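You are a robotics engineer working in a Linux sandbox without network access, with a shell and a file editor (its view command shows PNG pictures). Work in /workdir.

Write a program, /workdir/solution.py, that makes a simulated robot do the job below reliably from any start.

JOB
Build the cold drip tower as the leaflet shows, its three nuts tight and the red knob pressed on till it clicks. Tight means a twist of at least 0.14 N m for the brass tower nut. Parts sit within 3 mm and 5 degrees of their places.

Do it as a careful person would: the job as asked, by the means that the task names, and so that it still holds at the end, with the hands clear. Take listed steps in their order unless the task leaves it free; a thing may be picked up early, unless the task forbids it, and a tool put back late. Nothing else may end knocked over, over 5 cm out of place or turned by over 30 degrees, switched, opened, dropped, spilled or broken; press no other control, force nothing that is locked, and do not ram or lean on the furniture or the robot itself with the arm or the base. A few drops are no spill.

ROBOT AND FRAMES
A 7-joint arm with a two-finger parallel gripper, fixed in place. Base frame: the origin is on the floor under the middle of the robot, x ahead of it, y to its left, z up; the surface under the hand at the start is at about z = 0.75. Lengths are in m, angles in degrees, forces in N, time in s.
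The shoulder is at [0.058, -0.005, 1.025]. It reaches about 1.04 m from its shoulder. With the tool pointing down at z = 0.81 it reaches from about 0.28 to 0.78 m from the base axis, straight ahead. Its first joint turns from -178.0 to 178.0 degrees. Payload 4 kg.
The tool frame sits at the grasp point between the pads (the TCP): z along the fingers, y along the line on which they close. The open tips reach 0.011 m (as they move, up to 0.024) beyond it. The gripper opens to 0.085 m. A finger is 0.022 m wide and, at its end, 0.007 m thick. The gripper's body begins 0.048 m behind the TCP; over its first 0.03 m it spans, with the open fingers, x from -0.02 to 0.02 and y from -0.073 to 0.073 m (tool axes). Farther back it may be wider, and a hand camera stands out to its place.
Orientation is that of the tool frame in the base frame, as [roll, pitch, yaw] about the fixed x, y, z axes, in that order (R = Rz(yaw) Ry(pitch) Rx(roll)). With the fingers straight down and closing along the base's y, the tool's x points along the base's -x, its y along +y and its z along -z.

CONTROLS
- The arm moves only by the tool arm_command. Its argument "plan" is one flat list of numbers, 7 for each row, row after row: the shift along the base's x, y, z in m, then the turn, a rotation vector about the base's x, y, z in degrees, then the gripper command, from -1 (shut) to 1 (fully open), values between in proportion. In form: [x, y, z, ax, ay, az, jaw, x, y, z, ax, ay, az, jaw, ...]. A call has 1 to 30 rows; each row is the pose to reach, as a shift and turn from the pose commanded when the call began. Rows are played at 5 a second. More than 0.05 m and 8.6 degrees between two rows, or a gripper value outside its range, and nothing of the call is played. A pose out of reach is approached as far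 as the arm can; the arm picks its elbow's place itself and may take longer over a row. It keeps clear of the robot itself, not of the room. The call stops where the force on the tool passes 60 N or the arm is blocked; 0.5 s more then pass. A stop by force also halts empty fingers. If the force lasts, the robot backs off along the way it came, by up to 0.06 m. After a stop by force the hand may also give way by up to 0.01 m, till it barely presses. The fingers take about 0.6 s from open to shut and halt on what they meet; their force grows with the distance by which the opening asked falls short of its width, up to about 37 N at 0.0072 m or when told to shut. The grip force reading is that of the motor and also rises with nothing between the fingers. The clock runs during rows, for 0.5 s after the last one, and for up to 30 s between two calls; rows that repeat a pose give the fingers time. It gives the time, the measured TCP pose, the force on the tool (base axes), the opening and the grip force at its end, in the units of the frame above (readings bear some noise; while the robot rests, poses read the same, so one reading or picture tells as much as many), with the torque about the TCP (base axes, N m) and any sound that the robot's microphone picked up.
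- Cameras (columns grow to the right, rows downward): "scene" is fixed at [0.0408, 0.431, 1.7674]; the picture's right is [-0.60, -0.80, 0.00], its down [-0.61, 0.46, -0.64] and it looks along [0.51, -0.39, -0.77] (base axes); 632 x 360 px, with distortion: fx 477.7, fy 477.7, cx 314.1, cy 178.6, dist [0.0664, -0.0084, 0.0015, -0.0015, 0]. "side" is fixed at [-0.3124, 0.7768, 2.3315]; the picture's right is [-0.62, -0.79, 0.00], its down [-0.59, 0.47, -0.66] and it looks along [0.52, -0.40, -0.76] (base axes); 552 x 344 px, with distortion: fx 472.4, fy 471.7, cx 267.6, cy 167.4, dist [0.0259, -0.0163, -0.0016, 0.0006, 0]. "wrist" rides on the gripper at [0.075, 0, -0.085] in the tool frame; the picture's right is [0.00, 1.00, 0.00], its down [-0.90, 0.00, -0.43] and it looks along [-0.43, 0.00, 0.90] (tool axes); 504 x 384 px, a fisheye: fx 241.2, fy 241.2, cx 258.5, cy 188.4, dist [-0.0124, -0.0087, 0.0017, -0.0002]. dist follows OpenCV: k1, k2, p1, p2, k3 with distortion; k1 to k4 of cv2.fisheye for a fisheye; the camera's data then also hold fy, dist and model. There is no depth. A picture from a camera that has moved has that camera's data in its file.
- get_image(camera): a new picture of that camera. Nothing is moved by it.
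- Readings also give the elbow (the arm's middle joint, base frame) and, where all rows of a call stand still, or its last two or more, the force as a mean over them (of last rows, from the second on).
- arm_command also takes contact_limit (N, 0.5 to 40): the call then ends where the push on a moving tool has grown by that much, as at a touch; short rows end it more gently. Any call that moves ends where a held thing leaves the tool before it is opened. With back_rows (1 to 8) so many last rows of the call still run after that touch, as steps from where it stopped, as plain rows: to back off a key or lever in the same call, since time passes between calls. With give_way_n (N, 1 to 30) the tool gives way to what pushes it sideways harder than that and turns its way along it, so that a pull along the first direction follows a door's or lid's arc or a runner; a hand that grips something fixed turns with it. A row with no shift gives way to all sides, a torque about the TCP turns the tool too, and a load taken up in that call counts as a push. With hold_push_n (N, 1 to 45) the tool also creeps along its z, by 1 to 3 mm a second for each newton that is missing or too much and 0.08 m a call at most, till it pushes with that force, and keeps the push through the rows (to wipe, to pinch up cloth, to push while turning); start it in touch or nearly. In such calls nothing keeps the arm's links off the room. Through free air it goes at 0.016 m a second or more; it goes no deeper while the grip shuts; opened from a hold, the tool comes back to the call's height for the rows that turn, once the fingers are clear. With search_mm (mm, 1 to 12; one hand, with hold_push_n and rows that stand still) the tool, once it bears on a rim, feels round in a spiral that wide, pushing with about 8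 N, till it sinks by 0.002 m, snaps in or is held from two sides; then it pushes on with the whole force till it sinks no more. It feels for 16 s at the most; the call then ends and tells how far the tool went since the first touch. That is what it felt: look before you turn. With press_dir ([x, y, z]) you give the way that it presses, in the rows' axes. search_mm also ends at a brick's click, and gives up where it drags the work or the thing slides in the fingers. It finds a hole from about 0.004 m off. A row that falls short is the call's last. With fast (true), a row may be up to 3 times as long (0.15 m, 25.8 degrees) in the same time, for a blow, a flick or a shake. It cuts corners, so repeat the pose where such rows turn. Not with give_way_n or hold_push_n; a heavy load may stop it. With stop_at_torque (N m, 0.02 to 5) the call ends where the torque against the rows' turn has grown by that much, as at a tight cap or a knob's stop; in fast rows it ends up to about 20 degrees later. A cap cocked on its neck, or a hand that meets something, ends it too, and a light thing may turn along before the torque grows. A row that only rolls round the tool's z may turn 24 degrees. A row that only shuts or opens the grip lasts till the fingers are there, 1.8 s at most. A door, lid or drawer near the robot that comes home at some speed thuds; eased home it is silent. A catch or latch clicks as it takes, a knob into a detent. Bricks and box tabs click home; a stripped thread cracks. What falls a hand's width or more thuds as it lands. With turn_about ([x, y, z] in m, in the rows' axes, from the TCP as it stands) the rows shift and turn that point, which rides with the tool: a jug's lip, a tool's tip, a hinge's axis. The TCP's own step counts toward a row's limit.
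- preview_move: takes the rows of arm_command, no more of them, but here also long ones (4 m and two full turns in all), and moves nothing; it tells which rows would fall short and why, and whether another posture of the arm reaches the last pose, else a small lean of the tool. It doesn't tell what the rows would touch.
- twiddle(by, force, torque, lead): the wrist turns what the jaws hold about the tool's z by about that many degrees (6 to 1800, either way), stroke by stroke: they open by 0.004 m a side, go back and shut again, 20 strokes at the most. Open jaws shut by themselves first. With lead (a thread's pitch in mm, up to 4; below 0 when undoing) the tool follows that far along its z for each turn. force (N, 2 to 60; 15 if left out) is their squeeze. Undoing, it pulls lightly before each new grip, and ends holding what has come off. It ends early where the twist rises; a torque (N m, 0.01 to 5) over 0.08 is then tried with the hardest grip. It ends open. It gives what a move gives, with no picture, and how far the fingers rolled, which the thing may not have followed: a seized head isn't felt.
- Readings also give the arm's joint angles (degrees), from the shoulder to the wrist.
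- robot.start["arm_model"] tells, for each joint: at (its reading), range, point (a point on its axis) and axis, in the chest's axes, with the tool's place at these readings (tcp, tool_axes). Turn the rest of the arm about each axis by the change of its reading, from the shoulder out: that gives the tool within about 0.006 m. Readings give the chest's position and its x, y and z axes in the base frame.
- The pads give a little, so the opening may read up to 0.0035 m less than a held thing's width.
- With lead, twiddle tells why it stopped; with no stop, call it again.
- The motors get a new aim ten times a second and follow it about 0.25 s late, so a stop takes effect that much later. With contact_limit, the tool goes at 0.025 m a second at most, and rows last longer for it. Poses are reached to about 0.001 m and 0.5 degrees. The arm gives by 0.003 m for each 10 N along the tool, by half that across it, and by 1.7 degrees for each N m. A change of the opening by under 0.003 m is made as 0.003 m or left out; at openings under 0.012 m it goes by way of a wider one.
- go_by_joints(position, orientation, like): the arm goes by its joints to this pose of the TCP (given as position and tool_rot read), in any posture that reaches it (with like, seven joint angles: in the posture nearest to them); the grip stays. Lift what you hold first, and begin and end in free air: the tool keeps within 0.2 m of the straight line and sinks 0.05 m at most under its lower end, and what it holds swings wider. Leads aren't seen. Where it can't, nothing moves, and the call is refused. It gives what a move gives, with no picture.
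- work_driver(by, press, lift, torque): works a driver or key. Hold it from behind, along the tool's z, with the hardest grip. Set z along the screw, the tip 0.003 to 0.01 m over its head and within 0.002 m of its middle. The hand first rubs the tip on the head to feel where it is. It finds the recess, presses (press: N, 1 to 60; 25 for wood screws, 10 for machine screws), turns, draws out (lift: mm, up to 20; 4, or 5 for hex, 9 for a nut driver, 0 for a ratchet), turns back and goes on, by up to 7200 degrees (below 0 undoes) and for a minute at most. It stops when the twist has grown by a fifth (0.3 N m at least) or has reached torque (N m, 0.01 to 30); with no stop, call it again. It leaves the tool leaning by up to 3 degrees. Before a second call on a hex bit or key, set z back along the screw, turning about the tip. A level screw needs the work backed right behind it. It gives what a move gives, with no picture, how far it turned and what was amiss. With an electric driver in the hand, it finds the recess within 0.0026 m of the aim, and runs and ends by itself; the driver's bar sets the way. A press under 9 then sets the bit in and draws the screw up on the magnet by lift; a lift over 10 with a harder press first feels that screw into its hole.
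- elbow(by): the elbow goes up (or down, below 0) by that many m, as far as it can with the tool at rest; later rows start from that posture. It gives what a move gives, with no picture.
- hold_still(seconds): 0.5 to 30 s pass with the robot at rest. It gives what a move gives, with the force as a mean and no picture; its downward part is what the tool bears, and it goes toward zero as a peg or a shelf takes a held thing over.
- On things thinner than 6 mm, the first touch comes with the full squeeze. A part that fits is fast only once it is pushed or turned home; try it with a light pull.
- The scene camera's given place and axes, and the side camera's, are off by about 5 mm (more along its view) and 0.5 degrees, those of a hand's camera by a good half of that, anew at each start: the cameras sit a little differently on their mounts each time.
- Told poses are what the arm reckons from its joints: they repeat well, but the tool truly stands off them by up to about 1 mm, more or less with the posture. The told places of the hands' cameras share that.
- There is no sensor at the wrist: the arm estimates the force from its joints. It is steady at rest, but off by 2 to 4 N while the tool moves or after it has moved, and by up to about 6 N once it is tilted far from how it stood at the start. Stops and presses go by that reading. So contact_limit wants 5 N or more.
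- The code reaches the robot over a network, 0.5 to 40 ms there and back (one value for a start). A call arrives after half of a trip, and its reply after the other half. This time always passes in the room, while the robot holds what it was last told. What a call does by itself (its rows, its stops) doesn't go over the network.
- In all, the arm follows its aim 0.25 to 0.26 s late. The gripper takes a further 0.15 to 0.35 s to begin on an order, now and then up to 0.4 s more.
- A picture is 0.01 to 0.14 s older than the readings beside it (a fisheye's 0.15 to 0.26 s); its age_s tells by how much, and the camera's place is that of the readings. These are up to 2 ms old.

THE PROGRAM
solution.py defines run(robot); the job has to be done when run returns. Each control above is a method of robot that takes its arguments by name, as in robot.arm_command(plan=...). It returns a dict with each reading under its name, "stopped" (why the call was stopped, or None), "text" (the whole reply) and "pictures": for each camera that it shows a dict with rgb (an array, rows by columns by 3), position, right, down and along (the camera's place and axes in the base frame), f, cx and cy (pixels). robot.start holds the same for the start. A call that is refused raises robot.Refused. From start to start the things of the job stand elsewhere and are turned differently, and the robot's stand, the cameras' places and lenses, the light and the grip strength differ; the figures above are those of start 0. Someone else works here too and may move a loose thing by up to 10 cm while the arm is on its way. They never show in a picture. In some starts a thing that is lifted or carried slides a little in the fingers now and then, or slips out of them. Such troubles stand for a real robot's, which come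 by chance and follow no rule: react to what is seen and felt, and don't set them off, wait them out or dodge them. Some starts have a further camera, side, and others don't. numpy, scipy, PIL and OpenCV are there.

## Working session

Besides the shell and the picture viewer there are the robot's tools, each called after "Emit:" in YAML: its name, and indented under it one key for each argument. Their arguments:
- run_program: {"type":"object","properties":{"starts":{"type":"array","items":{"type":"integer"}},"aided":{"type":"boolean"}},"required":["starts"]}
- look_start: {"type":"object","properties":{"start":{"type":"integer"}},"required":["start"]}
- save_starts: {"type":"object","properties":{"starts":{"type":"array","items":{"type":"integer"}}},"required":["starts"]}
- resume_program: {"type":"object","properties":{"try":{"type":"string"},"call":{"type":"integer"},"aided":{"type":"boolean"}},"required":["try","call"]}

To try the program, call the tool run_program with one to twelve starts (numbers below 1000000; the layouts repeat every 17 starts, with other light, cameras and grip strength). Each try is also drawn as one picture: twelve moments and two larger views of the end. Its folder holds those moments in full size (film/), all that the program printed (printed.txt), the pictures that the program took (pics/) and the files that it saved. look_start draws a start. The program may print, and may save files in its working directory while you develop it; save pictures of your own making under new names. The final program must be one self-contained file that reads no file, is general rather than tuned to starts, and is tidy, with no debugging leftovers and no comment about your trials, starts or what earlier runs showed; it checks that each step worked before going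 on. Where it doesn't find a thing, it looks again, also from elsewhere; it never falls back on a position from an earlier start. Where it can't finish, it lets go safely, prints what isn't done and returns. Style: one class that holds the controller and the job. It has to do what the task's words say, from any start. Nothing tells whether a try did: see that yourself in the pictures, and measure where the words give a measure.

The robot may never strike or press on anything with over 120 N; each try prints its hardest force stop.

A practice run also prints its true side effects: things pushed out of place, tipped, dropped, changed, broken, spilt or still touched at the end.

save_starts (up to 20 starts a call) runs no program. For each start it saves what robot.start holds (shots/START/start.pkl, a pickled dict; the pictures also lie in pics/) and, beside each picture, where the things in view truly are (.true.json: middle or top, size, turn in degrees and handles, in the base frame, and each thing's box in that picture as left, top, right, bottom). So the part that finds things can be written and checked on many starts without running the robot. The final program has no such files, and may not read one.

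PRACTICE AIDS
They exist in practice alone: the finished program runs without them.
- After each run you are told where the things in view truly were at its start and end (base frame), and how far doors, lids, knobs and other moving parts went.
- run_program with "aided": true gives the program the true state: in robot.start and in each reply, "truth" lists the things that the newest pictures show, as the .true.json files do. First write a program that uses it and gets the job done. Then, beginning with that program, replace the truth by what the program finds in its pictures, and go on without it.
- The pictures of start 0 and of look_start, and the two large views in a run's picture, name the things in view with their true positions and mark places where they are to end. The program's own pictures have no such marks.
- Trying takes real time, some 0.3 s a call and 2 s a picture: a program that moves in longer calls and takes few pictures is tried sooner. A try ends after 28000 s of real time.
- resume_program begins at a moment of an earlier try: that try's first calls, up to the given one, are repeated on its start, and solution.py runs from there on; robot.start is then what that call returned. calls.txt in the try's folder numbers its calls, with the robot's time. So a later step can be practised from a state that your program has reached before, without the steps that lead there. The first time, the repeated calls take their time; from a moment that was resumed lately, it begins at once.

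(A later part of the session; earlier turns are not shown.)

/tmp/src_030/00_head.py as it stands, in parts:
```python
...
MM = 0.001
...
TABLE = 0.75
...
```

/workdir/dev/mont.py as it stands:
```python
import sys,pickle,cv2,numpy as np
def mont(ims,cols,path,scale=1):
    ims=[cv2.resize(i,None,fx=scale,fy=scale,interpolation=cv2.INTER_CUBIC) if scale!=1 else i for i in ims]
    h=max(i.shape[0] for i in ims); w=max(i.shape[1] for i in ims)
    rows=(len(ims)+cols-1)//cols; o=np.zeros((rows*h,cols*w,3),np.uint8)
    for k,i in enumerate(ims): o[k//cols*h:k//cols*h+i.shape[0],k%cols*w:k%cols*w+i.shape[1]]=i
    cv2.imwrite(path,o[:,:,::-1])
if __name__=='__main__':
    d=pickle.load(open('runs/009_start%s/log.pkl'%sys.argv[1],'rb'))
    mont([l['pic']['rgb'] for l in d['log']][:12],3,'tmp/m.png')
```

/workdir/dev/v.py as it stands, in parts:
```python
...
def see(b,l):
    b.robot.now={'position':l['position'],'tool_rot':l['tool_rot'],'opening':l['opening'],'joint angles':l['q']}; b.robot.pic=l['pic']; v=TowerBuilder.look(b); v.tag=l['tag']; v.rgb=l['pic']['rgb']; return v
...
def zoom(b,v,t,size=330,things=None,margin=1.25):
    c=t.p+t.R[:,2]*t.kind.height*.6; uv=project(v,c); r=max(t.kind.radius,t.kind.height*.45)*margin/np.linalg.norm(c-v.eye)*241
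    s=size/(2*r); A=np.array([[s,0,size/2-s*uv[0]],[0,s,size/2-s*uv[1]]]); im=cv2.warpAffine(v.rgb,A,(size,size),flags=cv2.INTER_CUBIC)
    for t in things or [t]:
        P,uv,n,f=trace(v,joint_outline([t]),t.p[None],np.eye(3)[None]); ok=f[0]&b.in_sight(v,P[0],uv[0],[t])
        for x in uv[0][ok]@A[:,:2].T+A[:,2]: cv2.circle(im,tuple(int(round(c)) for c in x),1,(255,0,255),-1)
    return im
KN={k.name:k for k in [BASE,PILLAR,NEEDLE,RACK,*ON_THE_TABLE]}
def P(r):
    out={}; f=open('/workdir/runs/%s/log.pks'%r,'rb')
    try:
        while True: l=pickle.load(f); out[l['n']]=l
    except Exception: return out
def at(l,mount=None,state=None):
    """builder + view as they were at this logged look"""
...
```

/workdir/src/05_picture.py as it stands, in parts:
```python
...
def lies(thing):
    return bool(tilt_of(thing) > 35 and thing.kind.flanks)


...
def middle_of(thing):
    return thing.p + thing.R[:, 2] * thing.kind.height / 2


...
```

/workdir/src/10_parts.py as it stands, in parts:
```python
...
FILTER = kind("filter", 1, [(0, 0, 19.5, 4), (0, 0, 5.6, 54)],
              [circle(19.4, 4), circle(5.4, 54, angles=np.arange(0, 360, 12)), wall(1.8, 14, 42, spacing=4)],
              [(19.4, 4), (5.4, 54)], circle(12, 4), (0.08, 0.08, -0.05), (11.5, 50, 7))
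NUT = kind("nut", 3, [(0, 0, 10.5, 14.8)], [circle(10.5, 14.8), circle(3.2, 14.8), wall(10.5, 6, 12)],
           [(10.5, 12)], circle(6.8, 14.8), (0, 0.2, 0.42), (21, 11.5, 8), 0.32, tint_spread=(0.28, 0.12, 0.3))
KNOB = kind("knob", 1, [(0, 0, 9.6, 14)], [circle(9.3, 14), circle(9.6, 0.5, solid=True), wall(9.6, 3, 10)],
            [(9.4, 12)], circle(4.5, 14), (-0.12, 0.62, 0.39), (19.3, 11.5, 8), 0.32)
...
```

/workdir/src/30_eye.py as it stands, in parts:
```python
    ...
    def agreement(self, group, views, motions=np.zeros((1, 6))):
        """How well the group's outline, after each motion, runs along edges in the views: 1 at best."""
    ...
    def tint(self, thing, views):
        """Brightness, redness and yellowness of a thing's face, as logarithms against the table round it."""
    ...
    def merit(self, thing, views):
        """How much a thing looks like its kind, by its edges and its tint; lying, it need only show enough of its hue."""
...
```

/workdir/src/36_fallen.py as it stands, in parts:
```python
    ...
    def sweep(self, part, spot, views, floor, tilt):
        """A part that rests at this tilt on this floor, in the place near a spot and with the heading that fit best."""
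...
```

Emit:
run_program:
  starts: [1,2]
  aided: true

```text
start 1: the program ran to its end; ended at 428 s after 305 calls; force stops 0; side effects: none; picture: runs/032_start1/film.png
truly, at the start (base frame, m): tower base middle [0.412, -0.451, 0.877], turned -137.0 degrees; wooden pillar middle [0.508, -0.149, 0.81], turned -154.0 degrees; wooden pillar middle [0.531, -0.195, 0.81], turned -154.0 degrees; wooden pillar middle [0.463, -0.17, 0.81], turned -154.0 degrees; ring shelf middle [0.648, -0.103, 0.756], turned 121.0 degrees; wooden pillar middle [0.486, -0.217, 0.81], turned -154.0 degrees; wooden pillar middle [0.418, -0.192, 0.81], turned -154.0 degrees; wooden pillar middle [0.441, -0.239, 0.81], turned -154.0 degrees; ring shelf middle [0.751, -0.413, 0.756], turned 118.0 degrees; banded carafe middle [0.591, -0.329, 0.785], turned -173.0 degrees; carafe funnel middle [0.103, -0.537, 0.758], turned 0.0 degrees; amber grounds glass middle [0.197, -0.344, 0.781], turned 110.0 degrees; steel filter middle [0.184, -0.805, 0.777], turned 146.0 degrees; spreader dish middle [0.236, -0.477, 0.757], turned -180.0 degrees; blue water glass middle [-0.046, -0.575, 0.789], turned -129.0 degrees; valve needle middle [0.386, -0.236, 0.812], turned -154.0 degrees
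truly, at the end (base frame, m): tower base middle [0.412, -0.451, 0.877], turned -137.0 degrees; wooden pillar middle [0.508, -0.149, 0.81], turned -154.0 degrees; wooden pillar middle [0.531, -0.195, 0.81], turned -154.0 degrees; wooden pillar middle [0.463, -0.17, 0.81], turned -154.0 degrees; ring shelf middle [0.648, -0.103, 0.756], turned 121.0 degrees; wooden pillar middle [0.486, -0.217, 0.81], turned -154.0 degrees; wooden pillar middle [0.418, -0.192, 0.81], turned -154.0 degrees; wooden pillar middle [0.441, -0.239, 0.81], turned -154.0 degrees; ring shelf middle [0.751, -0.413, 0.756], turned 118.0 degrees; banded carafe middle [0.591, -0.329, 0.785], turned -173.0 degrees; carafe funnel middle [0.103, -0.537, 0.758], turned 0.0 degrees; amber grounds glass middle [0.197, -0.344, 0.781], turned 110.0 degrees; steel filter middle [0.184, -0.805, 0.777], turned 146.0 degrees; spreader dish middle [0.236, -0.477, 0.757], turned -180.0 degrees; blue water glass middle [-0.046, -0.575, 0.789], turned -129.0 degrees; valve needle middle [0.386, -0.236, 0.812], turned -154.0 degrees
s)] if views else []
                                                  ~~~~~~~~~~~~~^^^^^^^^^^^^^^^^^^^
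  File "solution.py", line 1728, in readings
    t0 = time.process_time(); r = list(super().readings(part, spot, views))
                                  ~~~~^^^^^^^^^^^^^^^^^^^^^^^^^^^^^^^^^^^^^
  File "solution.py", line 1130, in readings
    for thing in [flat, self.leaning(flat, views)] if touches else [flat] * (floor == TABLE):
                                                                   ~~~~~~~^~~~~~~~~~~~~~~~~~
TypeError: can't multiply sequence by non-int of type 'numpy.bool'

start 2: the program ran to its end; ended at 1666 s after 1288 calls; force stops 0; side effects: drip filter on the floor; picture: runs/032_start2/film.png
truly, at the start (base frame, m): tower base middle [0.747, 0.028, 0.877], turned -111.0 degrees; wooden pillar middle [0.487, 0.226, 0.81], turned -75.0 degrees; wooden pillar middle [0.537, 0.24, 0.81], turned -75.0 degrees; wooden pillar middle [0.5, 0.178, 0.81], turned -75.0 degrees; ring shelf middle [0.589, 0.352, 0.756], turned 4.0 degrees; wooden pillar middle [0.55, 0.191, 0.81], turned -75.0 degrees; wooden pillar middle [0.513, 0.13, 0.81], turned -75.0 degrees; wooden pillar middle [0.563, 0.143, 0.81], turned -75.0 degrees; ring shelf middle [0.833, 0.229, 0.756], turned 171.0 degrees; banded carafe middle [0.425, -0.127, 0.785], turned -85.0 degrees; carafe funnel middle [0.567, -0.035, 0.758], turned 65.0 degrees; amber grounds glass middle [0.722, -0.182, 0.781], turned 13.0 degrees; steel filter middle [0.454, -0.377, 0.777], turned -158.0 degrees; spreader dish middle [0.461, -0.462, 0.757], turned 90.0 degrees; blue water glass middle [0.674, -0.452, 0.789], turned -4.0 degrees; valve needle middle [0.55, 0.09, 0.812], turned -75.0 degrees
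truly, at the end (base frame, m): tower base middle [0.747, 0.028, 0.877], turned -111.0 degrees; wooden pillar middle [0.487, 0.226, 0.81], turned -75.0 degrees; wooden pillar middle [0.529, 0.272, 0.8], turned -67.0 degrees; wooden pillar middle [0.5, 0.178, 0.81], turned -75.0 degrees; ring shelf middle [0.568, 0.385, 0.756], turned 6.0 degrees; wooden pillar middle [0.55, 0.191, 0.81], turned -75.0 degrees; wooden pillar middle [0.513, 0.13, 0.81], turned -75.0 degrees; wooden pillar middle [0.563, 0.143, 0.81], turned -75.0 degrees; ring shelf middle [0.833, 0.229, 0.756], turned 171.0 degrees; banded carafe middle [0.425, -0.127, 0.785], turned -85.0 degrees; carafe funnel middle [0.567, -0.035, 0.758], turned 65.0 degrees; amber grounds glass middle [0.722, -0.182, 0.781], turned 13.0 degrees; steel filter middle [0.782, 0.243, 0.027], turned -172.0 degrees; spreader dish middle [0.461, -0.462, 0.757], turned 90.0 degrees; blue water glass middle [0.675, -0.45, 0.789], turned -2.0 degrees; valve needle middle [0.55, 0.09, 0.812], turned -75.0 degrees
```

```bash
cd /workdir && grep -nE "[\]\)] \* (\(|bool|lies|part\.|group|thing)" src/*.py | cut -c1-170; echo; for s in 1 2; do echo "== $s"; grep -E "DROP|FALLEN|MISHAP|NOTE|PICK|LOOKFOR|readings|changed|END" runs/032_start$s/dev.txt | cut -c1-200; done
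```

```text
== 1
  78 PICK nut [ 265.1 -659.2] lean 0 gap 12.0 [-73.  66.  -0.  37.   0.  78.  -2.] real 76 call 75
 115 MISHAP stopped in row 2: the held thing left the tool; the commanded pose is now the measured one
 166    FALLEN ('nut', array([ 263., -658.,  794.])) from #35
 166    LOOKFOR ['nut'] [ 357.6 -658. ] from #35
 216       readings nut 0s | 0.82 t0 h0 [ 357. -658.  757.] | 0.84 t51 h129 [ 361. -662.  760.] | 0.51 t90 h110 [ 358. -660.  760.] | 0.83 t180 h-0 [ 357. -658.  757.]
 216    FALLEN found nut merit 0.84 yaw 129 [ 360.7 -662.4  759.7] tilt 51.0 
 216       changed [ 366. -650.] [ 268. -644.] [ 270. -694.] [ 368. -600.]
 216 PICK nut [ 328.9 -306.7] lean 0 gap 12.0 [-49.  32.  -0. 112.   0.  37.  44.] real 185 call 169
 240 DROP nut [ 296.2 -363.3  962.6]
 244 MISHAP dropped on purpose
 298    FALLEN ('nut', array([ 296., -363.,  963.])) from #55
 298    LOOKFOR ['nut'] [ 361.5 -662.8] from #55
 342       readings nut 1s | 0.84 t0 h0 [ 357. -658.  757.] | 0.82 t51 h129 [ 360. -662.  760.] | 0.47 t90 h129 [ 360. -661.  760.] | 0.81 t180 h-0 [ 357. -658.  757.]
 342    FALLEN found nut merit 0.84 yaw 0 [ 357.1 -657.6  757.4] tilt 0.0 
 342       changed [ 332. -300.] [ 390. -312.] [ 388. -376.] [ 274. -624.]
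 342    LOOKFOR ['nut'] [ 332. -300.] from #58
 368       readings nut 1s | -0.49 t0 h0 [ 287. -276.  757.] | -0.07 t51 h-120 [ 292. -279.  760.] | -0.06 t90 h-40 [ 377. -319.  760.] | -0.16 t180 h0 [ 290. -282.  757.]
 368    LOOKFOR ['nut'] [ 390. -312.] from #61
    s.say('   LOOKFOR', [p.name for p in parts], spot[:2] * 1e3, 'from #%d' % (s.looks + 1)); ok = super().look_for(parts, spot); t = s.things[-1]
    found = [thing for part in parts for thing in self.readings(part, spot, views)] if views else []
  File "solution.py", line 1728, in readings
    t0 = time.process_time(); r = list(super().readings(part, spot, views))
  File "solution.py", line 1130, in readings
 428 END real 352
== 2
  78 PICK nut [ 609.  -452.4] lean 15 gap 12.0 [-40.  55.   0.  61.  -2.  48.   6.] real 77 call 76
 118 DROP nut [ 583.  -461.9  939.4]
 122 MISHAP dropped on purpose
 175    FALLEN ('nut', array([ 583., -462.,  940.])) from #35
 175    LOOKFOR ['nut'] [ 492.1 -617.7] from #35
 200       readings nut 0s | 0.35 t0 h0 [ 487. -617.  757.] | 0.51 t51 h40 [ 490. -619.  760.] | 0.72 t90 h36 [ 490. -619.  760.] | 0.51 t180 h-0 [ 491. -619.  757.]
 200    FALLEN found nut merit 0.72 yaw 36 [ 489.9 -619.5  760.5] tilt 90.0 
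 200       changed [ 612. -462.] [ 494. -632.] [ 492. -582.] [ 474. -678.]
 200    NOTE restage nut tilt 90
 200 PICK nut [ 483.9 -623.8] lean -25 gap 12.0 [-44.  67.  -1.  40.  31.  66.  65.] real 174 call 166
 232 MISHAP stopped in row 12: the held thing left the tool; the commanded pose is now the measured one
 286    FALLEN ('nut', array([ 419., -557., 1152.])) from #54
 286    LOOKFOR ['nut'] [ 787.6 -528.4] from #54
 286       changed [ 790. -540.] [ 590. -470.] [ 810. -586.] [ 796. -490.]
 286 NOTE recovered nut [0, 0, 0]
 286 PICK filter [ 454.2 -376.3] lean 0 gap 12.0 [-44.  42.  -0.  81.   0.  58. -46.] real 263 call 244
 319 DROP filter [ 444.1 -378.7  869. ]
 323 MISHAP dropped on purpose
 374    FALLEN ('filter', array([ 444., -379.,  869.])) from #72
 374       changed [ 410. -314.] [ 434. -446.] [ 444. -374.] [ 390. -360.]
 374    LOOKFOR ['filter'] [ 410. -314.] from #72
 408       readings filter 1s | 0.05 t0 h0 [ 432. -272.  777.] | 0.01 t23 h-97 [ 433. -275.  782.] | 0.43 t106 h125 [ 391. -301.  763.]
 408    LOOKFOR ['filter'] [ 434. -446.] from #75
 431       readings filter 1s | 0.04 t0 h0 [ 457. -457.  777.] | 0.27 t18 h26 [ 448. -460.  782.] | 0.14 t106 h-4 [ 463. -434.  763.] | 0.02 t97 h-13 [ 462. -442.  766.]
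 431    LOOKFOR ['filter'] [ 445.4 -379. ] from #78
 453       readings filter 1s | 0.08 t0 h0 [ 410. -375.  777.] | 0.18 t106 h-180 [ 447. -395.  763.]
 453    LOOKFOR ['filter'] [ 444. -374.] from #81
 476       readings filter 1s | 0.00 t0 h0 [ 412. -329.  777.] | 0.15 t106 h180 [ 458. -394.  763.]
 476    LOOKFOR ['filter'] [ 390. -360.] from #84
 498       readings filter 1s | -0.02 t0 h0 [ 382. -321.  777.] | 0.07 t106 h0 [ 402. -396.  763.]
 498 MISHAP in survey the filter that fell is not to be seen
 498 MISHAP the filter that fell is not to be seen
 550    FALLEN ('filter', array([ 444., -379.,  869.])) from #100
 550       changed [ 410. -314.] [ 434. -444.] [ 444. -374.] [ 390. -360.]
 550    LOOKFOR ['filter'] [ 410. -314.] from #100
 586       readings filter 1s | 0.07 t0 h0 [ 429. -273.  777.] | 0.00 t22 h-100 [ 432. -275.  782.] | 0.47 t106 h126 [ 391. -301.  763.]
 586    FALLEN found filter merit 0.47 yaw 126 [ 390.9 -301.1  762.7] tilt 106.0 TRUE-EST [ 0.1 -0.9 -0.7] tilt 105
 586    NOTE restage filter tilt 106
 586 PICK filter [ 406.  -322.1] lean -23 gap 12.0 [-42.  26.  -0. 134.   0.  -3. 168.] real 490 call 478
 610 MISHAP stopped in row 3: the held thing left the tool; the commanded pose is now the measured one
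 613 PICK knob [ 367.5 -501. ] lean 0 gap 12.0 [-59.  50.  -0.  72.   0.  58.  -1.] real 513 call 501
 636 DROP knob [ 364.4 -498.9  821.7]
 640 MISHAP dropped on purpose
 695    FALLEN ('knob', array([ 365., -499.,  823.])) from #125
 695    LOOKFOR ['knob'] [ 372.5 -426.6] from #125
 734       readings knob 0s | 0.50 t0 h0 [ 372. -426.  757.] | 0.77 t90 h-63 [ 372. -425.  760.] | 0.57 t180 h-0 [ 373. -427.  757.]
 734    FALLEN found knob merit 0.77 yaw -63 [ 371.8 -425.3  759.6] tilt 90.0 
 734       changed [ 370. -508.] [ 372. -440.] [ 430. -452.] [ 392. -394.]
 734    LOOKFOR ['filter'] [ 370. -508.] from #128
 756       readings filter 1s | 0.02 t0 h0 [ 367. -468.  777.] | 0.02 t106 h61 [ 415. -468.  763.]
 756    LOOKFOR ['filter'] [ 372. -440.] from #131
 784       readings filter 1s | 0.16 t0 h0 [ 365. -422.  777.] | 0.15 t4 h158 [ 364. -420.  778.] | 0.17 t106 h5 [ 370. -402.  763.] | -0.04 t119 h13 [ 359. -400.  768.]
 784    LOOKFOR ['filter'] [ 365.4 -499.3] from #134
 811       readings filter 1s | 0.01 t0 h0 [ 401. -460.  777.] | 0.01 t106 h70 [ 411. -469.  763.]
 811    LOOKFOR ['filter'] [ 430. -452.] from #137
 838       readings filter 1s | -0.01 t0 h0 [ 456. -464.  777.] | 0.25 t17 h14 [ 447. -463.  782.] | 0.12 t106 h-40 [ 475. -436.  763.] | 0.11 t95 h-33 [ 473. -436.  767.]
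 838    LOOKFOR ['filter'] [ 392. -394.] from #140
 865       readings filter 1s | 0.13 t0 h0 [ 368. -417.  777.] | 0.17 t15 h69 [ 368. -414.  781.] | -0.02 t106 h-1 [ 353. -401.  763.]
 865    NOTE restage knob tilt 90
 865 PICK knob [ 368.5 -419.1] lean -25 gap 12.0 [-58.  63.  -0.  49.  -6.  93.  -2.] real 691 call 692
 903    NOTE restaged True tilt 0 [ 353.4 -363.8  750. ]
 903 NOTE recovered knob [0]
 903 PICK nut [ 434. -262.] lean 0 gap 12.0 [-35.  36.  -0. 102.   0.  42.  45.] real 724 call 723
 924 DROP nut [ 432.6 -266.   831. ]
 928 MISHAP dropped on purpose
 978    FALLEN ('nut', array([ 432., -266.,  831.])) from #167
 978    LOOKFOR ['knob'] [ 354.9 -364.3] from #167
1013       readings knob 0s | 0.83 t0 h0 [ 355. -364.  757.] | 0.56 t90 h-151 [ 356. -363.  760.] | 0.75 t180 h0 [ 355. -364.  757.]
1013    FALLEN found knob merit 0.83 yaw 0 [ 354.8 -364.4  757. ] tilt 0.0 
1013    LOOKFOR ['nut'] [ 787.9 -528.5] from #170
1013       changed [ 360. -370.] [ 438. -256.] [ 372. -520.] [ 376. -470.]
1013    LOOKFOR ['filter'] [ 360. -370.] from #170
1040       readings filter 1s | 0.19 t0 h0 [ 352. -371.  777.] | 0.19 t6 h142 [ 355. -371.  782.] | 0.01 t106 h11 [ 364. -399.  763.]
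1040    LOOKFOR ['filter'] [ 438. -256.] from #173
1067       readings filter 1s | 0.13 t0 h0 [ 432. -272.  777.] | -0.11 t13 h-34 [ 434. -273.  781.] | 0.09 t106 h-158 [ 423. -256.  763.] | -0.04 t102 h-149 [ 418. -259.  764.]
1067    LOOKFOR ['filter'] [ 432.4 -265.9] from #176
1094       readings filter 1s | 0.04 t0 h0 [ 428. -262.  777.] | 0.17 t25 h84 [ 433. -261.  783.] | 0.09 t106 h-160 [ 424. -257.  763.] | -0.03 t95 h-162 [ 421. -258.  767.]
1094    LOOKFOR ['filter'] [ 372. -520.] from #179
1122       readings filter 1s | 0.00 t0 h0 [ 417. -511.  777.] | 0.05 t106 h89 [ 418. -478.  763.]
1122    LOOKFOR ['filter'] [ 376. -470.] from #182
1149       readings filter 1s | 0.04 t0 h0 [ 422. -425.  777.] | 0.09 t106 h64 [ 422. -461.  763.] | 0.15 t122 h54 [ 428. -453.  769.]
1149 NOTE recovered nut [0, 0, 0]
1149 PICK shelf [589.9 337.1] lean 0 gap 12.0 [ 30.  53.  -0.  65.   0.  62. -25.] real 896 call 911
1175 DROP shelf [574.3 352.2 936.2]
1179 MISHAP dropped on purpose
1236    FALLEN ('shelf', array([575., 352., 936.])) from #203
1236    LOOKFOR ['knob'] [ 355.  -364.2] from #203
1272       readings knob 0s | 0.83 t0 h0 [ 355. -364.  757.] | 0.53 t90 h19 [ 353. -364.  760.] | 0.74 t180 h0 [ 355. -364.  757.]
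1272    FALLEN found knob merit 0.83 yaw 0 [ 354.5 -364.4  757. ] tilt 0.0 
1272       changed [590. 310.] [532. 328.] [640. 308.] [576. 414.]
1272    LOOKFOR ['filter'] [590. 310.] from #206
1295       readings filter 2s | 0.10 t0 h0 [618. 337. 777.] | 0.08 t7 h124 [619. 342. 779.] | 0.07 t106 h178 [620. 322. 763.] | 0.04 t111 h178 [619. 321. 765.] | 0.04 t0 h0 [573. 355. 787.] | 0.07 t20
1295    LOOKFOR ['filter'] [532. 328.] from #209
1324       readings filter 2s | -0.00 t0 h0 [561. 365. 777.] | 0.01 t26 h108 [553. 358. 783.] | 0.19 t106 h179 [577. 321. 763.] | 0.14 t111 h177 [574. 324. 766.] | 0.13 t0 h0 [562. 360. 787.] | 0.09 t
1324    LOOKFOR ['filter'] [575.1 351.8] from #212
1354       readings filter 2s | -0.04 t0 h0 [566. 364. 777.] | 0.08 t14 h102 [553. 353. 781.] | 0.17 t106 h178 [620. 323. 763.] | -0.16 t117 h-173 [622. 320. 767.] | 0.18 t0 h0 [571. 361. 787.] | 0.21
1354    LOOKFOR ['filter'] [640. 308.] from #215
1380       readings filter 2s | 0.09 t0 h0 [623. 338. 777.] | 0.22 t6 h132 [617. 346. 779.] | 0.04 t106 h179 [622. 322. 763.] | -0.13 t112 h-179 [636. 321. 765.] | -0.59 t0 h0 [613. 342. 787.] | -0.44
1380    LOOKFOR ['filter'] [576. 414.] from #218
1403       readings filter 1s | 0.23 t0 h0 [562. 426. 777.] | 0.22 t5 h-10 [562. 426. 780.] | 0.26 t106 h91 [592. 369. 763.] | 0.15 t120 h95 [592. 373. 768.]
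1403 NOTE recovered shelf [0, 0]
1403 PICK pillar [537. 240.] lean 0 gap 12.0 [27. 37. -0. 79. -0. 64. 18.] real 1076 call 1097
1425 DROP pillar [528.7 271.7 998.8]
1428 MISHAP dropped on purpose
1486    FALLEN ('pillar', array([529., 272., 999.])) from #239
1486    LOOKFOR ['knob'] [ 355.  -364.4] from #239
1525       readings knob 0s | 0.84 t0 h0 [ 355. -364.  757.] | 0.55 t90 h50 [ 355. -364.  760.] | 0.75 t180 h0 [ 355. -364.  757.]
1525    FALLEN found knob merit 0.84 yaw 0 [ 354.6 -364.2  757. ] tilt 0.0 
1525       changed [528. 226.] [508. 272.] [496. 170.] [478. 224.]
1525    LOOKFOR ['pillar', 'filter'] [528. 226.] from #242
1549       readings pillar 2s | 0.14 t0 h0 [558. 183. 800.] | 0.57 t7 h63 [547. 186. 811.] | 0.55 t90 h103 [511. 202. 759.] | 0.45 t92 h102 [511. 201. 760.] | 0.07 t0 h0 [558. 181. 810.] | 0.76 t0 h26
1549       readings filter 2s | 0.01 t0 h0 [537. 242. 777.] | -0.61 t11 h135 [534. 242. 780.] | 0.21 t106 h104 [498. 221. 763.] | 0.15 t101 h108 [498. 221. 765.] | 0.04 t0 h0 [501. 221. 787.] | 0.20 t
1549    FALLEN found pillar merit 0.76 yaw 26 [549.7 191.5 810.4] tilt 0.2 TRUE-EST [ 0.3 -0.5 -0.4] tilt 0
1549    LOOKFOR ['filter'] [508. 272.] from #245
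1580       readings filter 2s | 0.07 t0 h0 [537. 240. 777.] | -0.09 t3 h-16 [536. 248. 778.] | 0.38 t106 h-165 [503. 279. 763.] | -0.64 t0 h0 [487. 239. 787.] | -0.55 t5 h144 [483. 236. 801.] | 0.13 t
1580    LOOKFOR ['filter'] [528.7 272. ] from #248
1608       readings filter 2s | 0.21 t0 h0 [539. 244. 777.] | 0.06 t7 h151 [542. 242. 779.] | 0.19 t106 h11 [551. 316. 763.] | 0.21 t89 h12 [557. 317. 770.] | -0.74 t0 h0 [526. 263. 787.] | -0.82 t21 
1608    LOOKFOR ['filter'] [496. 170.] from #251
1637       readings filter 2s | 0.11 t0 h0 [486. 156. 777.] | 0.24 t13 h163 [493. 168. 790.] | 0.29 t106 h-73 [472. 200. 763.] | 0.17 t103 h-72 [472. 199. 764.] | 0.10 t0 h0 [541. 198. 787.] | 0.17 t8
1637    LOOKFOR ['filter'] [478. 224.] from #254
1666       readings filter 2s | -0.03 t0 h0 [455. 203. 777.] | 0.03 t11 h122 [448. 204. 780.] | 0.30 t106 h-176 [519. 256. 763.] | 0.09 t104 h-176 [530. 257. 763.] | 0.25 t0 h0 [486. 216. 787.] | 0.30
1666 NOTE recovered pillar [0, 0, 0, 0, 0, 0]
1666 END real 1265
```

```bash
cd /workdir && awk '$1>=200 && $1<=234' runs/032_start2/dev.txt | cut -c1-220; echo ...; awk '$1>=586 && $1<=614' runs/032_start2/dev.txt | cut -c1-220; echo ...; awk '$1>=865 && $1<=904' runs/032_start2/dev.txt | cut -c1-220; echo; awk '$1>=78 && $1<=116' runs/032_start1/dev.txt | cut -c1-220; sed -n '478,500p' runs/032_start2/calls.txt | cut -c1-200
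```

```text
 200       readings nut 0s | 0.35 t0 h0 [ 487. -617.  757.] | 0.51 t51 h40 [ 490. -619.  760.] | 0.72 t90 h36 [ 490. -619.  760.] | 0.51 t180 h-0 [ 491. -619.  757.]
 200    FALLEN found nut merit 0.72 yaw 36 [ 489.9 -619.5  760.5] tilt 90.0 
 200       changed [ 612. -462.] [ 494. -632.] [ 492. -582.] [ 474. -678.]
 200    mount [-2.2  0.1 -2.4 -0.5 -1.5 -0.9] base 0.687 pill 0.71 pill 0.69 pill 0.67 pill 0.66 pill 0.66 pill 0.65 need 0.50 shel 0.90 shel 0.83 dish 0.93 funn 0.91 lid 0.82 ambe 0.69 cara 0.63 blue 0.49 nut 0.76 nut 0
 200    NOTE restage nut tilt 90
 200 PICK nut [ 483.9 -623.8] lean -25 gap 12.0 [-44.  67.  -1.  40.  31.  66.  65.] real 174 call 166
 212    #37 confirm nut 1 agree 0.52 moved [ 0.1 -0.6] 1.5 
 215    #38 confirm nut 1 agree 0.49 moved [-0.2  0.2] 0.3 
 221       gripped  traced 30 grip-plan [2.4 0.3 0.8]
 222       #40 lifted agree 0.38 
 232       > heard: thud | stopped in row 12: the held thing left the tool | 'thud' foot [ 418.3 -557.2 1152.2] F [0.3 0.9 0.9] w0.0
 232 MISHAP stopped in row 12: the held thing left the tool; the commanded pose is now the measured one
...
 586       readings filter 1s | 0.07 t0 h0 [ 429. -273.  777.] | 0.00 t22 h-100 [ 432. -275.  782.] | 0.47 t106 h126 [ 391. -301.  763.]
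 586    FALLEN found filter merit 0.47 yaw 126 [ 390.9 -301.1  762.7] tilt 106.0 TRUE-EST [ 0.1 -0.9 -0.7] tilt 105
 586    mount [-2.2  0.1 -2.4 -0.5 -1.5 -0.9] base 0.687 pill 0.71 pill 0.69 pill 0.67 pill 0.67 pill 0.67 pill 0.64 need 0.47 shel 0.87 shel 0.85 dish 0.94 funn 0.91 lid 0.82 ambe 0.70 cara 0.62 blue 0.50 nut 0.76 nut 0
 586    NOTE restage filter tilt 106
 586 PICK filter [ 406.  -322.1] lean -23 gap 12.0 [-42.  26.  -0. 134.   0.  -3. 168.] real 490 call 478
 594    #103 confirm filter 1 agree 0.70 moved [ 1.1 -1.4] 0.1 TRUE-EST [-1.   0.5 -0.7] tilt 105
 598    #104 confirm filter 1 agree 0.57 moved [-0.7  0. ] -0.9 TRUE-EST [-0.6  0.3 -0.7] tilt 105
 604       gripped TRUE-EST [ 0.2 -0.2 -0.8] tilt 105 traced 64 grip-plan [2.7 0.9 0.5]
 604       #106 lifted agree 0.74 TRUE-EST [ 0.1 -0.8 -0.9] tilt 105
 610       > heard: thud | stopped in row 3: the held thing left the tool | 'thud' foot [ 400.4 -186.9  977. ] F [0.2 1.1 0.8] w0.0
 610 MISHAP stopped in row 3: the held thing left the tool; the commanded pose is now the measured one
 611       > heard: thud | 'thud' foot [ 400.4 -187.1  977.1] F [0.1 1.1 0.6] w0.0
 613 PICK knob [ 367.5 -501. ] lean 0 gap 12.0 [-59.  50.  -0.  72.   0.  58.  -1.] real 513 call 501
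...
 865       readings filter 1s | 0.13 t0 h0 [ 368. -417.  777.] | 0.17 t15 h69 [ 368. -414.  781.] | -0.02 t106 h-1 [ 353. -401.  763.]
 865    mount [-2.2  0.1 -2.4 -0.5 -1.5 -0.9] base 0.687 pill 0.71 pill 0.69 pill 0.69 pill 0.68 pill 0.66 pill 0.65 need 0.46 shel 0.90 shel 0.86 dish 0.96 funn 0.88 lid 0.84 ambe 0.69 cara 0.62 blue 0.51 nut 0.79 nut 0
 865    NOTE restage knob tilt 90
 865 PICK knob [ 368.5 -419.1] lean -25 gap 12.0 [-58.  63.  -0.  49.  -6.  93.  -2.] real 691 call 692
 875    #143 confirm knob 1 agree 0.71 moved [-0.2  0.2] -1.6 
 878    #144 confirm knob 1 agree 0.80 moved [-0.4  0.3] -0.4 
 884       gripped  traced 12 grip-plan [2.6 0.4 1.1]
 885       #146 lifted agree 0.56 
 893       in hand agree 0.47>0.51 moved [ 0.1 -0.1  0.2] turn(tool) [ 0. -0. -0.] w19.2 
 898       down to [-0.2  0.6  4.9]
 900       > stopped in row 5: TOUCH foot [ 353.6 -364.6  749.9] F [1.  3.8 1.8] w19.2
 900    sink True off [-0.4 -0.6 -0.1] F [1.  3.8 1.8]
 903    #148 confirm knob 1 agree 0.71 moved [-0.6  0.2] -0.0 
 903    NOTE restaged True tilt 0 [ 353.4 -363.8  750. ]
 903 NOTE recovered knob [0]
 903 PICK nut [ 434. -262.] lean 0 gap 12.0 [-35.  36.  -0. 102.   0.  42.  45.] real 724 call 723

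  78    mount [ 1.2  0.9  4.1  0.8  4.1 -2.9] base 0.573 pill 0.65 pill 0.65 pill 0.62 pill 0.62 pill 0.59 pill 0.57 need 0.44 shel 0.87 shel 0.84 dish 0.90 funn 0.88 ambe 0.64 cara 0.63 lid 0.53 blue 0.38 nut 0.68 nut 0
  78 PICK nut [ 265.1 -659.2] lean 0 gap 12.0 [-73.  66.  -0.  37.   0.  78.  -2.] real 76 call 75
 107    #18 confirm nut 1 agree 0.72 moved [-0.9  0.7] -0.0 
 110    #19 confirm nut 1 agree 0.68 moved [-0.3  0.1] -0.0 
 115       > stopped in row 2: the held thing left the tool foot [ 262.7 -657.8  793.5] F [-0.5 -0.4  0.4] w0.0
 115 MISHAP stopped in row 2: the held thing left the tool; the commanded pose is now the measured one
478 585.9 s get_image
479 588.2 s arm_command
480 592.2 s arm_command
481 592.9 s arm_command
482 592.9 s get_image
483 593.9 s hold_still
484 593.9 s get_image
485 594.8 s arm_command
486 596.5 s arm_command
487 597.5 s hold_still
488 597.5 s get_image
489 598.3 s arm_command
490 600.0 s arm_command
491 601.5 s arm_command
492 602.5 s hold_still
493 602.5 s get_image
494 603.5 s arm_command
495 604.5 s hold_still
496 604.5 s get_image
497 608.6 s arm_command
498 609.8 s arm_command
499 610.8 s hold_still
500 612.5 s arm_command
```

```bash
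cd /workdir && cat > dev/t51.py <<'E'
exec(open('/workdir/dev/v.py').read())
log=P('032_start2'); ims=[]
for n,k in [(100,FILTER),(101,FILTER),(102,FILTER),(103,FILTER),(104,FILTER),(105,FILTER),(106,FILTER),(38,NUT),(39,NUT),(40,NUT),(145,KNOB),(146,KNOB)]:
    st=log[103] if n<103 and k is FILTER else log[n]
    b,v=at(log[n],state=st); t=[t for t in b.things if t.kind is k and lies(t)][0]
    ims.append(zoom(b,v,t,380,margin=1.5 if k is FILTER else 3))
cv2.imwrite('tmp/a.png',np.vstack([np.hstack(ims[i:i+4]) for i in (0,4,8)])[...,::-1])
E
python3 dev/t51.py
```

```text
(no output)
```

View /workdir/tmp/a.png

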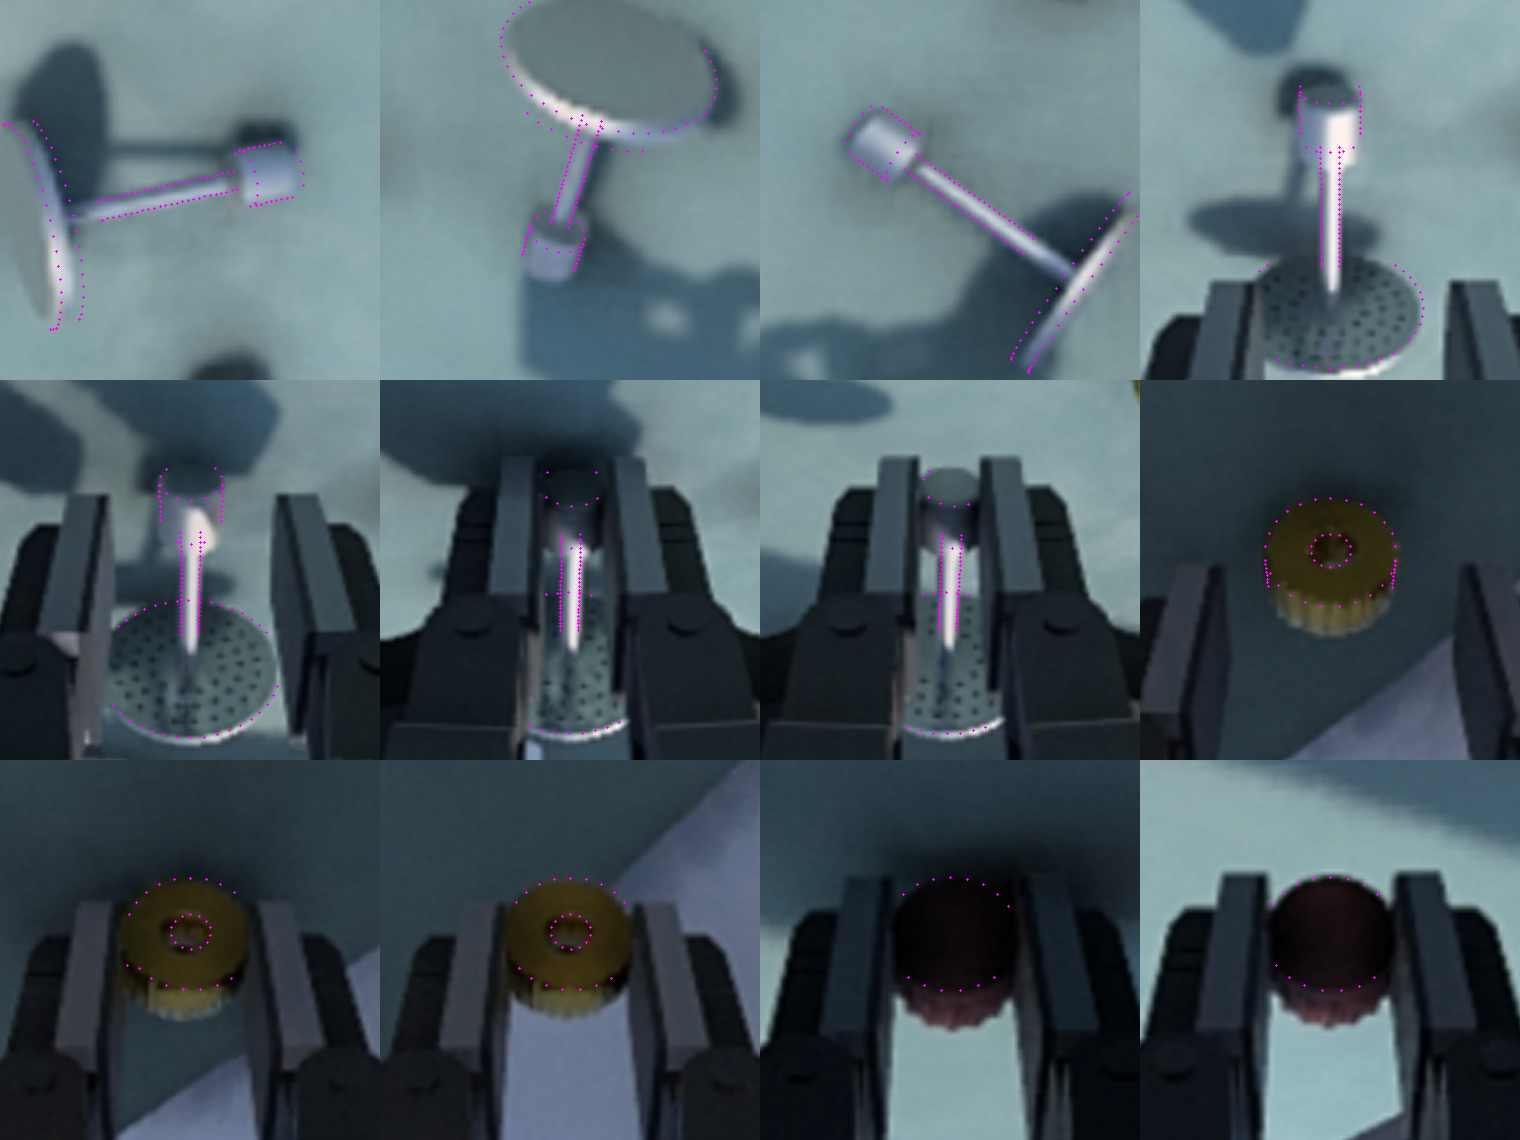

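```bash
cd /workdir && grep -E "PICK|in hand|lifted|left the|gripped" runs/030_start62/dev.txt | sed 's/ \[[^]]*\] lean/ lean/; s/gap.*//; s/TRUE-EST.*//; s/turn(tool).*w/w/' | cut -c1-110 | awk '{printf "%s%s", ($2=="PICK"?"\n":" |"), $0}' | tr -s ' '; echo; cat dev/slides.py
```

```text
 76 PICK carafe lean -5 | 109 gripped | 110 #21 lifted agree 0.71 | 116 in hand agree 0.68>0.68 moved [ 0. -0.1 0.2] w63.9 
 137 PICK funnel lean -5 | 152 gripped | 153 #27 lifted agree 0.79 | 159 in hand agree 0.76>0.76 moved [ 0.1 -0. -0. ] w54.1 
 178 PICK pillar lean 58 | 206 gripped | 207 #33 lifted agree 0.77 | 214 in hand agree 0.79>0.79 moved [-0. -0.1 0.1] w17.7 
 239 PICK pillar lean 58 | 258 gripped | 259 #39 lifted agree 0.78 | 266 in hand agree 0.53>0.59 moved [-0.1 0. -0.4] w16.3 | 313 in hand agree 0.62>0.62 moved [-0.3 0.1 -0.1] w16.3 | 316 in hand agree 0.62>0.61 moved [-0.2 0.1 0. ] w16.3 | 523 in hand agree 0.21>0.63 moved [-2.7 0.6 0.2] w16.3 
 607 PICK pillar lean 58 | 627 gripped | 628 #48 lifted agree 0.70 | 632 in hand agree 0.70>0.71 moved [ 0. -0.2 -0. ] w18.0 
 668 PICK shelf lean 0 | 686 gripped | 687 #54 lifted agree 0.89 | 698 in hand agree 0.76>0.76 moved [ 0.2 0.1 -0.1] w22.1 
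 722 PICK amber glass lean 0 | 737 gripped | 738 #60 lifted agree 0.68 | 743 in hand agree 0.61>0.60 moved [-0.1 0. -0.2] w55.8 
 759 PICK filter lean 45 | 779 gripped | 780 #66 lifted agree 0.58 | 786 in hand agree 0.46>0.59 moved [ 0.2 -0.4 -0.1] w11.6 
 796 PICK filter lean 0 | 809 gripped | 810 #72 lifted agree 0.62 | 815 in hand agree 0.63>0.63 moved [-0.1 -0. -0.2] w11.6 
 832 PICK dish lean 0 | 847 gripped | 848 #78 lifted agree 0.78 | 854 in hand agree 0.62>0.62 moved [-0.1 -0. 0. ] w58.5 
 865 PICK pillar lean 25 | 879 gripped | 880 #84 lifted agree 0.40 | 885 in hand agree 0.55>0.56 moved [ 0.4 -0.4 -0.1] w16.7 | 925 in hand agree 0.46>0.48 moved [-0.6 0.6 0.1] w16.3 | 931 in hand agree 0.57>0.59 moved [ 0.1 -0.1 -0.1] w16.3 |1000 in hand agree 0.27>0.39 moved [-1.1 1.1 -0. ] w16.3 |1006 in hand agree 0.29>0.62 moved [ 0. 0.1 -7.4] w16.3 
1026 PICK pillar lean 25 |1040 gripped |1041 #94 lifted agree 0.77 |1048 in hand agree 0.60>0.61 moved [ 0.1 -0.3 -0.2] w16.7 
1064 PICK pillar lean 25 |1078 gripped |1079 #100 lifted agree 0.73 |1084 in hand agree 0.56>0.58 moved [-0. -0.2 -0.1] w16.7 
1101 PICK shelf lean 15 |1117 gripped |1118 #106 lifted agree 0.88 |1126 in hand agree 0.81>0.83 moved [ 0.1 -0.3 -0.1] w22.1 
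1137 PICK nut lean 0 |1151 gripped traced 30 grip-plan [-0.4 -0.3 -0.2] |1152 #112 lifted agree 0.61 |1153 > stopped in row 4: the held thing left the tool foot [ 194.6 -569.2 896.3] F [-0.6 -0.3 2.4] w0. |1153 MISHAP stopped in row 4: the held thing left the tool; the commanded pose is now the measured one
1245 PICK nut lean 0 |1261 gripped traced 29 grip-plan [0.6 0.2 0.1] |1262 #133 lifted agree 0.63 |1267 in hand agree 0.34>0.34 moved [-0.1 -0.1 0. ] w21.1 
1452 PICK nut lean 0 |1467 gripped traced 29 grip-plan [ 0.4 0.2 -0.2] |1468 #139 lifted agree 0.58 |1469 > stopped in row 4: the held thing left the tool foot [ 299.1 -615. 893.2] F [-1.6 -1.1 2.9] w0. |1469 MISHAP stopped in row 4: the held thing left the tool; the commanded pose is now the measured one
1751 PICK nut lean -43 |1772 gripped traced 21 grip-plan [1.9 0.6 0.2] |1773 #192 lifted agree 0.25 |1775 > heard: thud | stopped in row 5: the held thing left the tool | 'thud' foot [ 303.8 -543.3 909.3] |1775 MISHAP stopped in row 5: the held thing left the tool; the commanded pose is now the measured one
1873 PICK nut lean -9 |1888 gripped traced 22 grip-plan [ 2.5 1. -2.4] |1889 #213 lifted agree 0.41 |1900 in hand agree 0.40>0.38 moved [-0. 0.1 -0. ] w22.4 |1906 MISHAP the nut has left the fingers
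2002 PICK nut lean 0 |2018 gripped traced 28 grip-plan [ 0.7 -0.1 -0.5] |2019 #235 lifted agree 0.50 |2024 in hand agree 0.40>0.41 moved [ 0.1 -0.1 -0.2] w21.8 
2521 PICK nut lean 0 |2536 > stopped in row 2: the held thing left the tool foot [ 186.6 -574.8 793.3] F [ 1.5 -0.2 1.2] w0. |2536 MISHAP stopped in row 2: the held thing left the tool; the commanded pose is now the measured one
2631 PICK nut lean 0 |2650 gripped traced 26 grip-plan [-0.2 0. -0.4] |2651 #313 lifted agree 0.37 |2658 in hand agree 0.13>0.32 moved [ 0. -0. -4.5] w21.8 
2850 PICK blue glass lean 10 |2868 gripped |2869 #319 lifted agree 0.77 |2877 in hand agree 0.43>0.69 moved [ 0. -0.2 -5.7] w62.6 
2888 PICK needle lean 0 |2903 gripped |2904 #325 lifted agree 0.55 |2910 in hand agree 0.45>0.50 moved [ 0.1 -0.3 -0.2] w6.8 
2921 PICK lid lean 10 |2938 gripped traced 63 grip-plan [ 0.2 0.4 -0.1] |2939 #331 lifted agree 0.84 |2949 in hand agree 0.63>0.63 moved [-0.1 0.1 0.1] w63.9 
2960 PICK knob lean 0 |2974 gripped traced 22 grip-plan [0.1 0.8 0.1] |2976 #337 lifted agree 0.59 |2981 in hand agree 0.38>0.38 moved [ 0.1 0. -0.1] w19.0 
import re,glob,sys,collections
for f in sorted(glob.glob('runs/0[23]*/dev.txt')):
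    r=f.split('/')[1]
    if r<'024' or r[:3] in('028',): continue
    out=[];k='';n=0
    for l in open(f):
        m=re.search(r'PICK (\w+)',l)
        if m: k=m[1]; n+=1
        m=re.search(r'in hand agree .* moved \[([^\]]*)\]',l)
        if m and float(m[1].split()[2])<-2: out.append('%s%.0f'%(k[:4],-float(m[1].split()[2])))
        if 'MISHAP' in l and 'left the' in l: out.append(k[:4].upper()+'!')
    print(r,'L%d'%(int(r.split('start')[1])%17),n,' '.join(out))
```

```bash
cd /workdir && python3 dev/slides.py; grep -h "left the" runs/0[23]*/dev.txt | grep '>' | cut -c1-150
```

```text
024_start21 L4 20 
024_start23 L6 21 shel4 ambe6
024_start25 L8 20 pill6
024_start26 L9 21 
024_start27 L10 21 funn4
024_start31 L14 20 funn4
024_start34 L0 22 funn5
024_start36 L2 4 
024_start46 L12 25 SHEL! shel5
026_start40 L6 19 SHEL!
026_start41 L7 13 NUT! PILL!
026_start43 L9 21 
026_start49 L15 22 pill4 shel3
026_start53 L2 21 
026_start63 L12 21 NUT! SHEL!
027_start28 L11 26 
027_start30 L13 3 
027_start33 L16 25 pill12 pill12 lid13
027_start38 L4 12 SHEL! AMBE!
029_start45 L11 11 NUT! NUT! NEED!
029_start47 L13 11 
030_start54 L3 20 
030_start55 L4 22 
030_start58 L7 22 pill6 NUT!
030_start62 L11 26 pill7 NUT! NUT! NUT! NUT! NUT! nut4 blue6
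030_start64 L13 8 pill6 FILT!
030_start67 L16 21 
031_start1 L1 0 
031_start2 L2 0 
032_start1 L1 2 NUT!
032_start2 L2 9 NUT! FILT!
 159       > stopped in row 30: the held thing left the tool tcp [563.7 -76.9 810.7] F [-0.4  0.4  0.7] w0.0
 149       > stopped in row 16: the held thing left the tool tcp [ 474.4 -331.2  812.4] F [ 4.7  0.  -1.1] w0.0
 901       > stopped in row 7: the held thing left the tool foot [ 556.4 -334.5 1080.7] F [1.6 1.4 1.6] w0.0
 390       > stopped in row 1: the held thing left the tool foot [ 289.  -574.6  794.2] F [-0.5 -0.3 -1. ] w0.0
 602       > stopped in row 29: the held thing left the tool tcp [ 386.2 -472.   810.9] F [ 1.2 -3.3 -3.2] w0.0
 776       > stopped in row 4: the held thing left the tool foot [488.6 -47.2 910.9] F [ 0.1  1.  -0.7] w0.0
 649       > the tool went since the first touch: [0.0017, 0.0029, 0.0] | stopped in row 4: the held thing left the tool foot [ 591.4 -106.5  886.7] F
 156       > stopped in row 23: the held thing left the tool tcp [ 456.1 -302.4  803.9] F [0.2 1.9 1.2] w0.0
 512       > heard: thud | stopped in row 15: the held thing left the tool | 'thud' foot [ 441.1 -193.3 1038.4] F [0.8 0.5 0.2] w0.0
 104       > stopped in row 2: the held thing left the tool foot [ 515.7 -432.8  792.8] F [-0.2  2.6 -1.3] w0.0
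1060       > stopped in row 2: the held thing left the tool foot [486.1 -46.2 791.7] F [ 0.2  2.7 -0.4] w0.0
 698       > stopped in row 4: the held thing left the tool foot [ 470.5 -102.7  909.6] F [-0.3  0.7 -0.4] w0.0
 877       > stopped in row 2: the held thing left the tool foot [ 161.  -611.2  802.3] F [-0.3  2.1  0.1] w44.9
 533       > heard: thud | stopped in row 6: the held thing left the tool | 'thud' foot [ 457.4   42.3 1011.1] F [-0.6  3.2  0.2] w0.0
 403       > heard: thud | stopped in row 14: the held thing left the tool | 'thud' foot [ 599.1  -96.4 1051.4] F [0.  0.  0.5] w0.0
 971       > stopped in row 2: the held thing left the tool foot [  85.2 -589.   793.6] F [ 1.8 -0.3 -0.6] w0.0
1398       > stopped in row 2: the held thing left the tool foot [ -90.3 -520.4  805.4] F [ 1.5 -0.8 -0.1] w0.0
 774       > stopped in row 2: the held thing left the tool foot [ 262.7 -424.7  794.2] F [ 0.6  1.  -2.6] w0.0
1153       > stopped in row 4: the held thing left the tool foot [ 194.6 -569.2  896.3] F [-0.6 -0.3  2.4] w0.0
1469       > stopped in row 4: the held thing left the tool foot [ 299.1 -615.   893.2] F [-1.6 -1.1  2.9] w0.0
1775       > heard: thud | stopped in row 5: the held thing left the tool | 'thud' foot [ 303.8 -543.3  909.3] F [-1.2  0.4  0.9] w0.0
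2536       > stopped in row 2: the held thing left the tool foot [ 186.6 -574.8  793.3] F [ 1.5 -0.2  1.2] w0.0
 613       > heard: thud | stopped in row 8: the held thing left the tool | 'thud' foot [ 530.9  -90.1 1034.2] F [-0.4  1.4 -0.3] w0.0
 115       > stopped in row 2: the held thing left the tool foot [ 262.7 -657.8  793.5] F [-0.5 -0.4  0.4] w0.0
 232       > heard: thud | stopped in row 12: the held thing left the tool | 'thud' foot [ 418.3 -557.2 1152.2] F [0.3 0.9 0.9] w0.0
 610       > heard: thud | stopped in row 3: the held thing left the tool | 'thud' foot [ 400.4 -186.9  977. ] F [0.2 1.1 0.8] w0.0
```

```bash
cd /workdir && cat > dev/t52.py <<'E'
exec(open('/workdir/dev/v.py').read())
run,n,name,x,y=sys.argv[1],int(sys.argv[2]),sys.argv[3],float(sys.argv[4]),float(sys.argv[5]); part=KN[name]; spot=np.array([x,y,750])*MM
log=P(run); b,v=at(log[n]); views=[see(b,log[k]) for k in range(n,n+int(sys.argv[6]) if len(sys.argv)>6 else n+3)]
b.first_views=[see(b,l) for l in log.values() if l['n']<18]; b.first_things=[]
rows=[]
for tilt in (0,*part.tilts):
    t=b.sweep(part,spot,views,TABLE,tilt)
    print(tilt,'agree',[round(b.agreement([t],[v])[0],2) for v in views],'%.2f'%b.agreement([t],views)[0],'merit %.2f'%b.merit(t,views),b.tint(t,views) if part.tint else '',middle_of(t)*1e3)
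    rows.append(np.hstack([zoom(b,v,t,300,margin=2.0 if part.radius<.015 and part.height<.02 else 1.4) for v in views]))
cv2.imwrite('tmp/a.png',np.vstack(rows)[...,::-1])
E
python3 dev/t52.py 032_start1 35 nut 357.6 -658
```

```text
0 agree [np.float64(0.82), np.float64(0.83), np.float64(0.85)] 0.91 merit 0.82 [0.34 0.14 0.26] [ 356.96 -657.65  757.4 ]
51 agree [np.float64(0.66), np.float64(0.71), np.float64(0.71)] 0.75 merit 0.75 [0.31 0.14 0.27] [ 360.69 -662.32  759.71]
90 agree [np.float64(0.4), np.float64(0.37), np.float64(0.36)] 0.40 merit 0.40 [0.3  0.14 0.27] [ 358.26 -660.19  760.5 ]
180 agree [np.float64(0.79), np.float64(0.64), np.float64(0.66)] 0.73 merit 0.73 [0.32 0.15 0.29] [ 357.35 -658.08  757.4 ]
```

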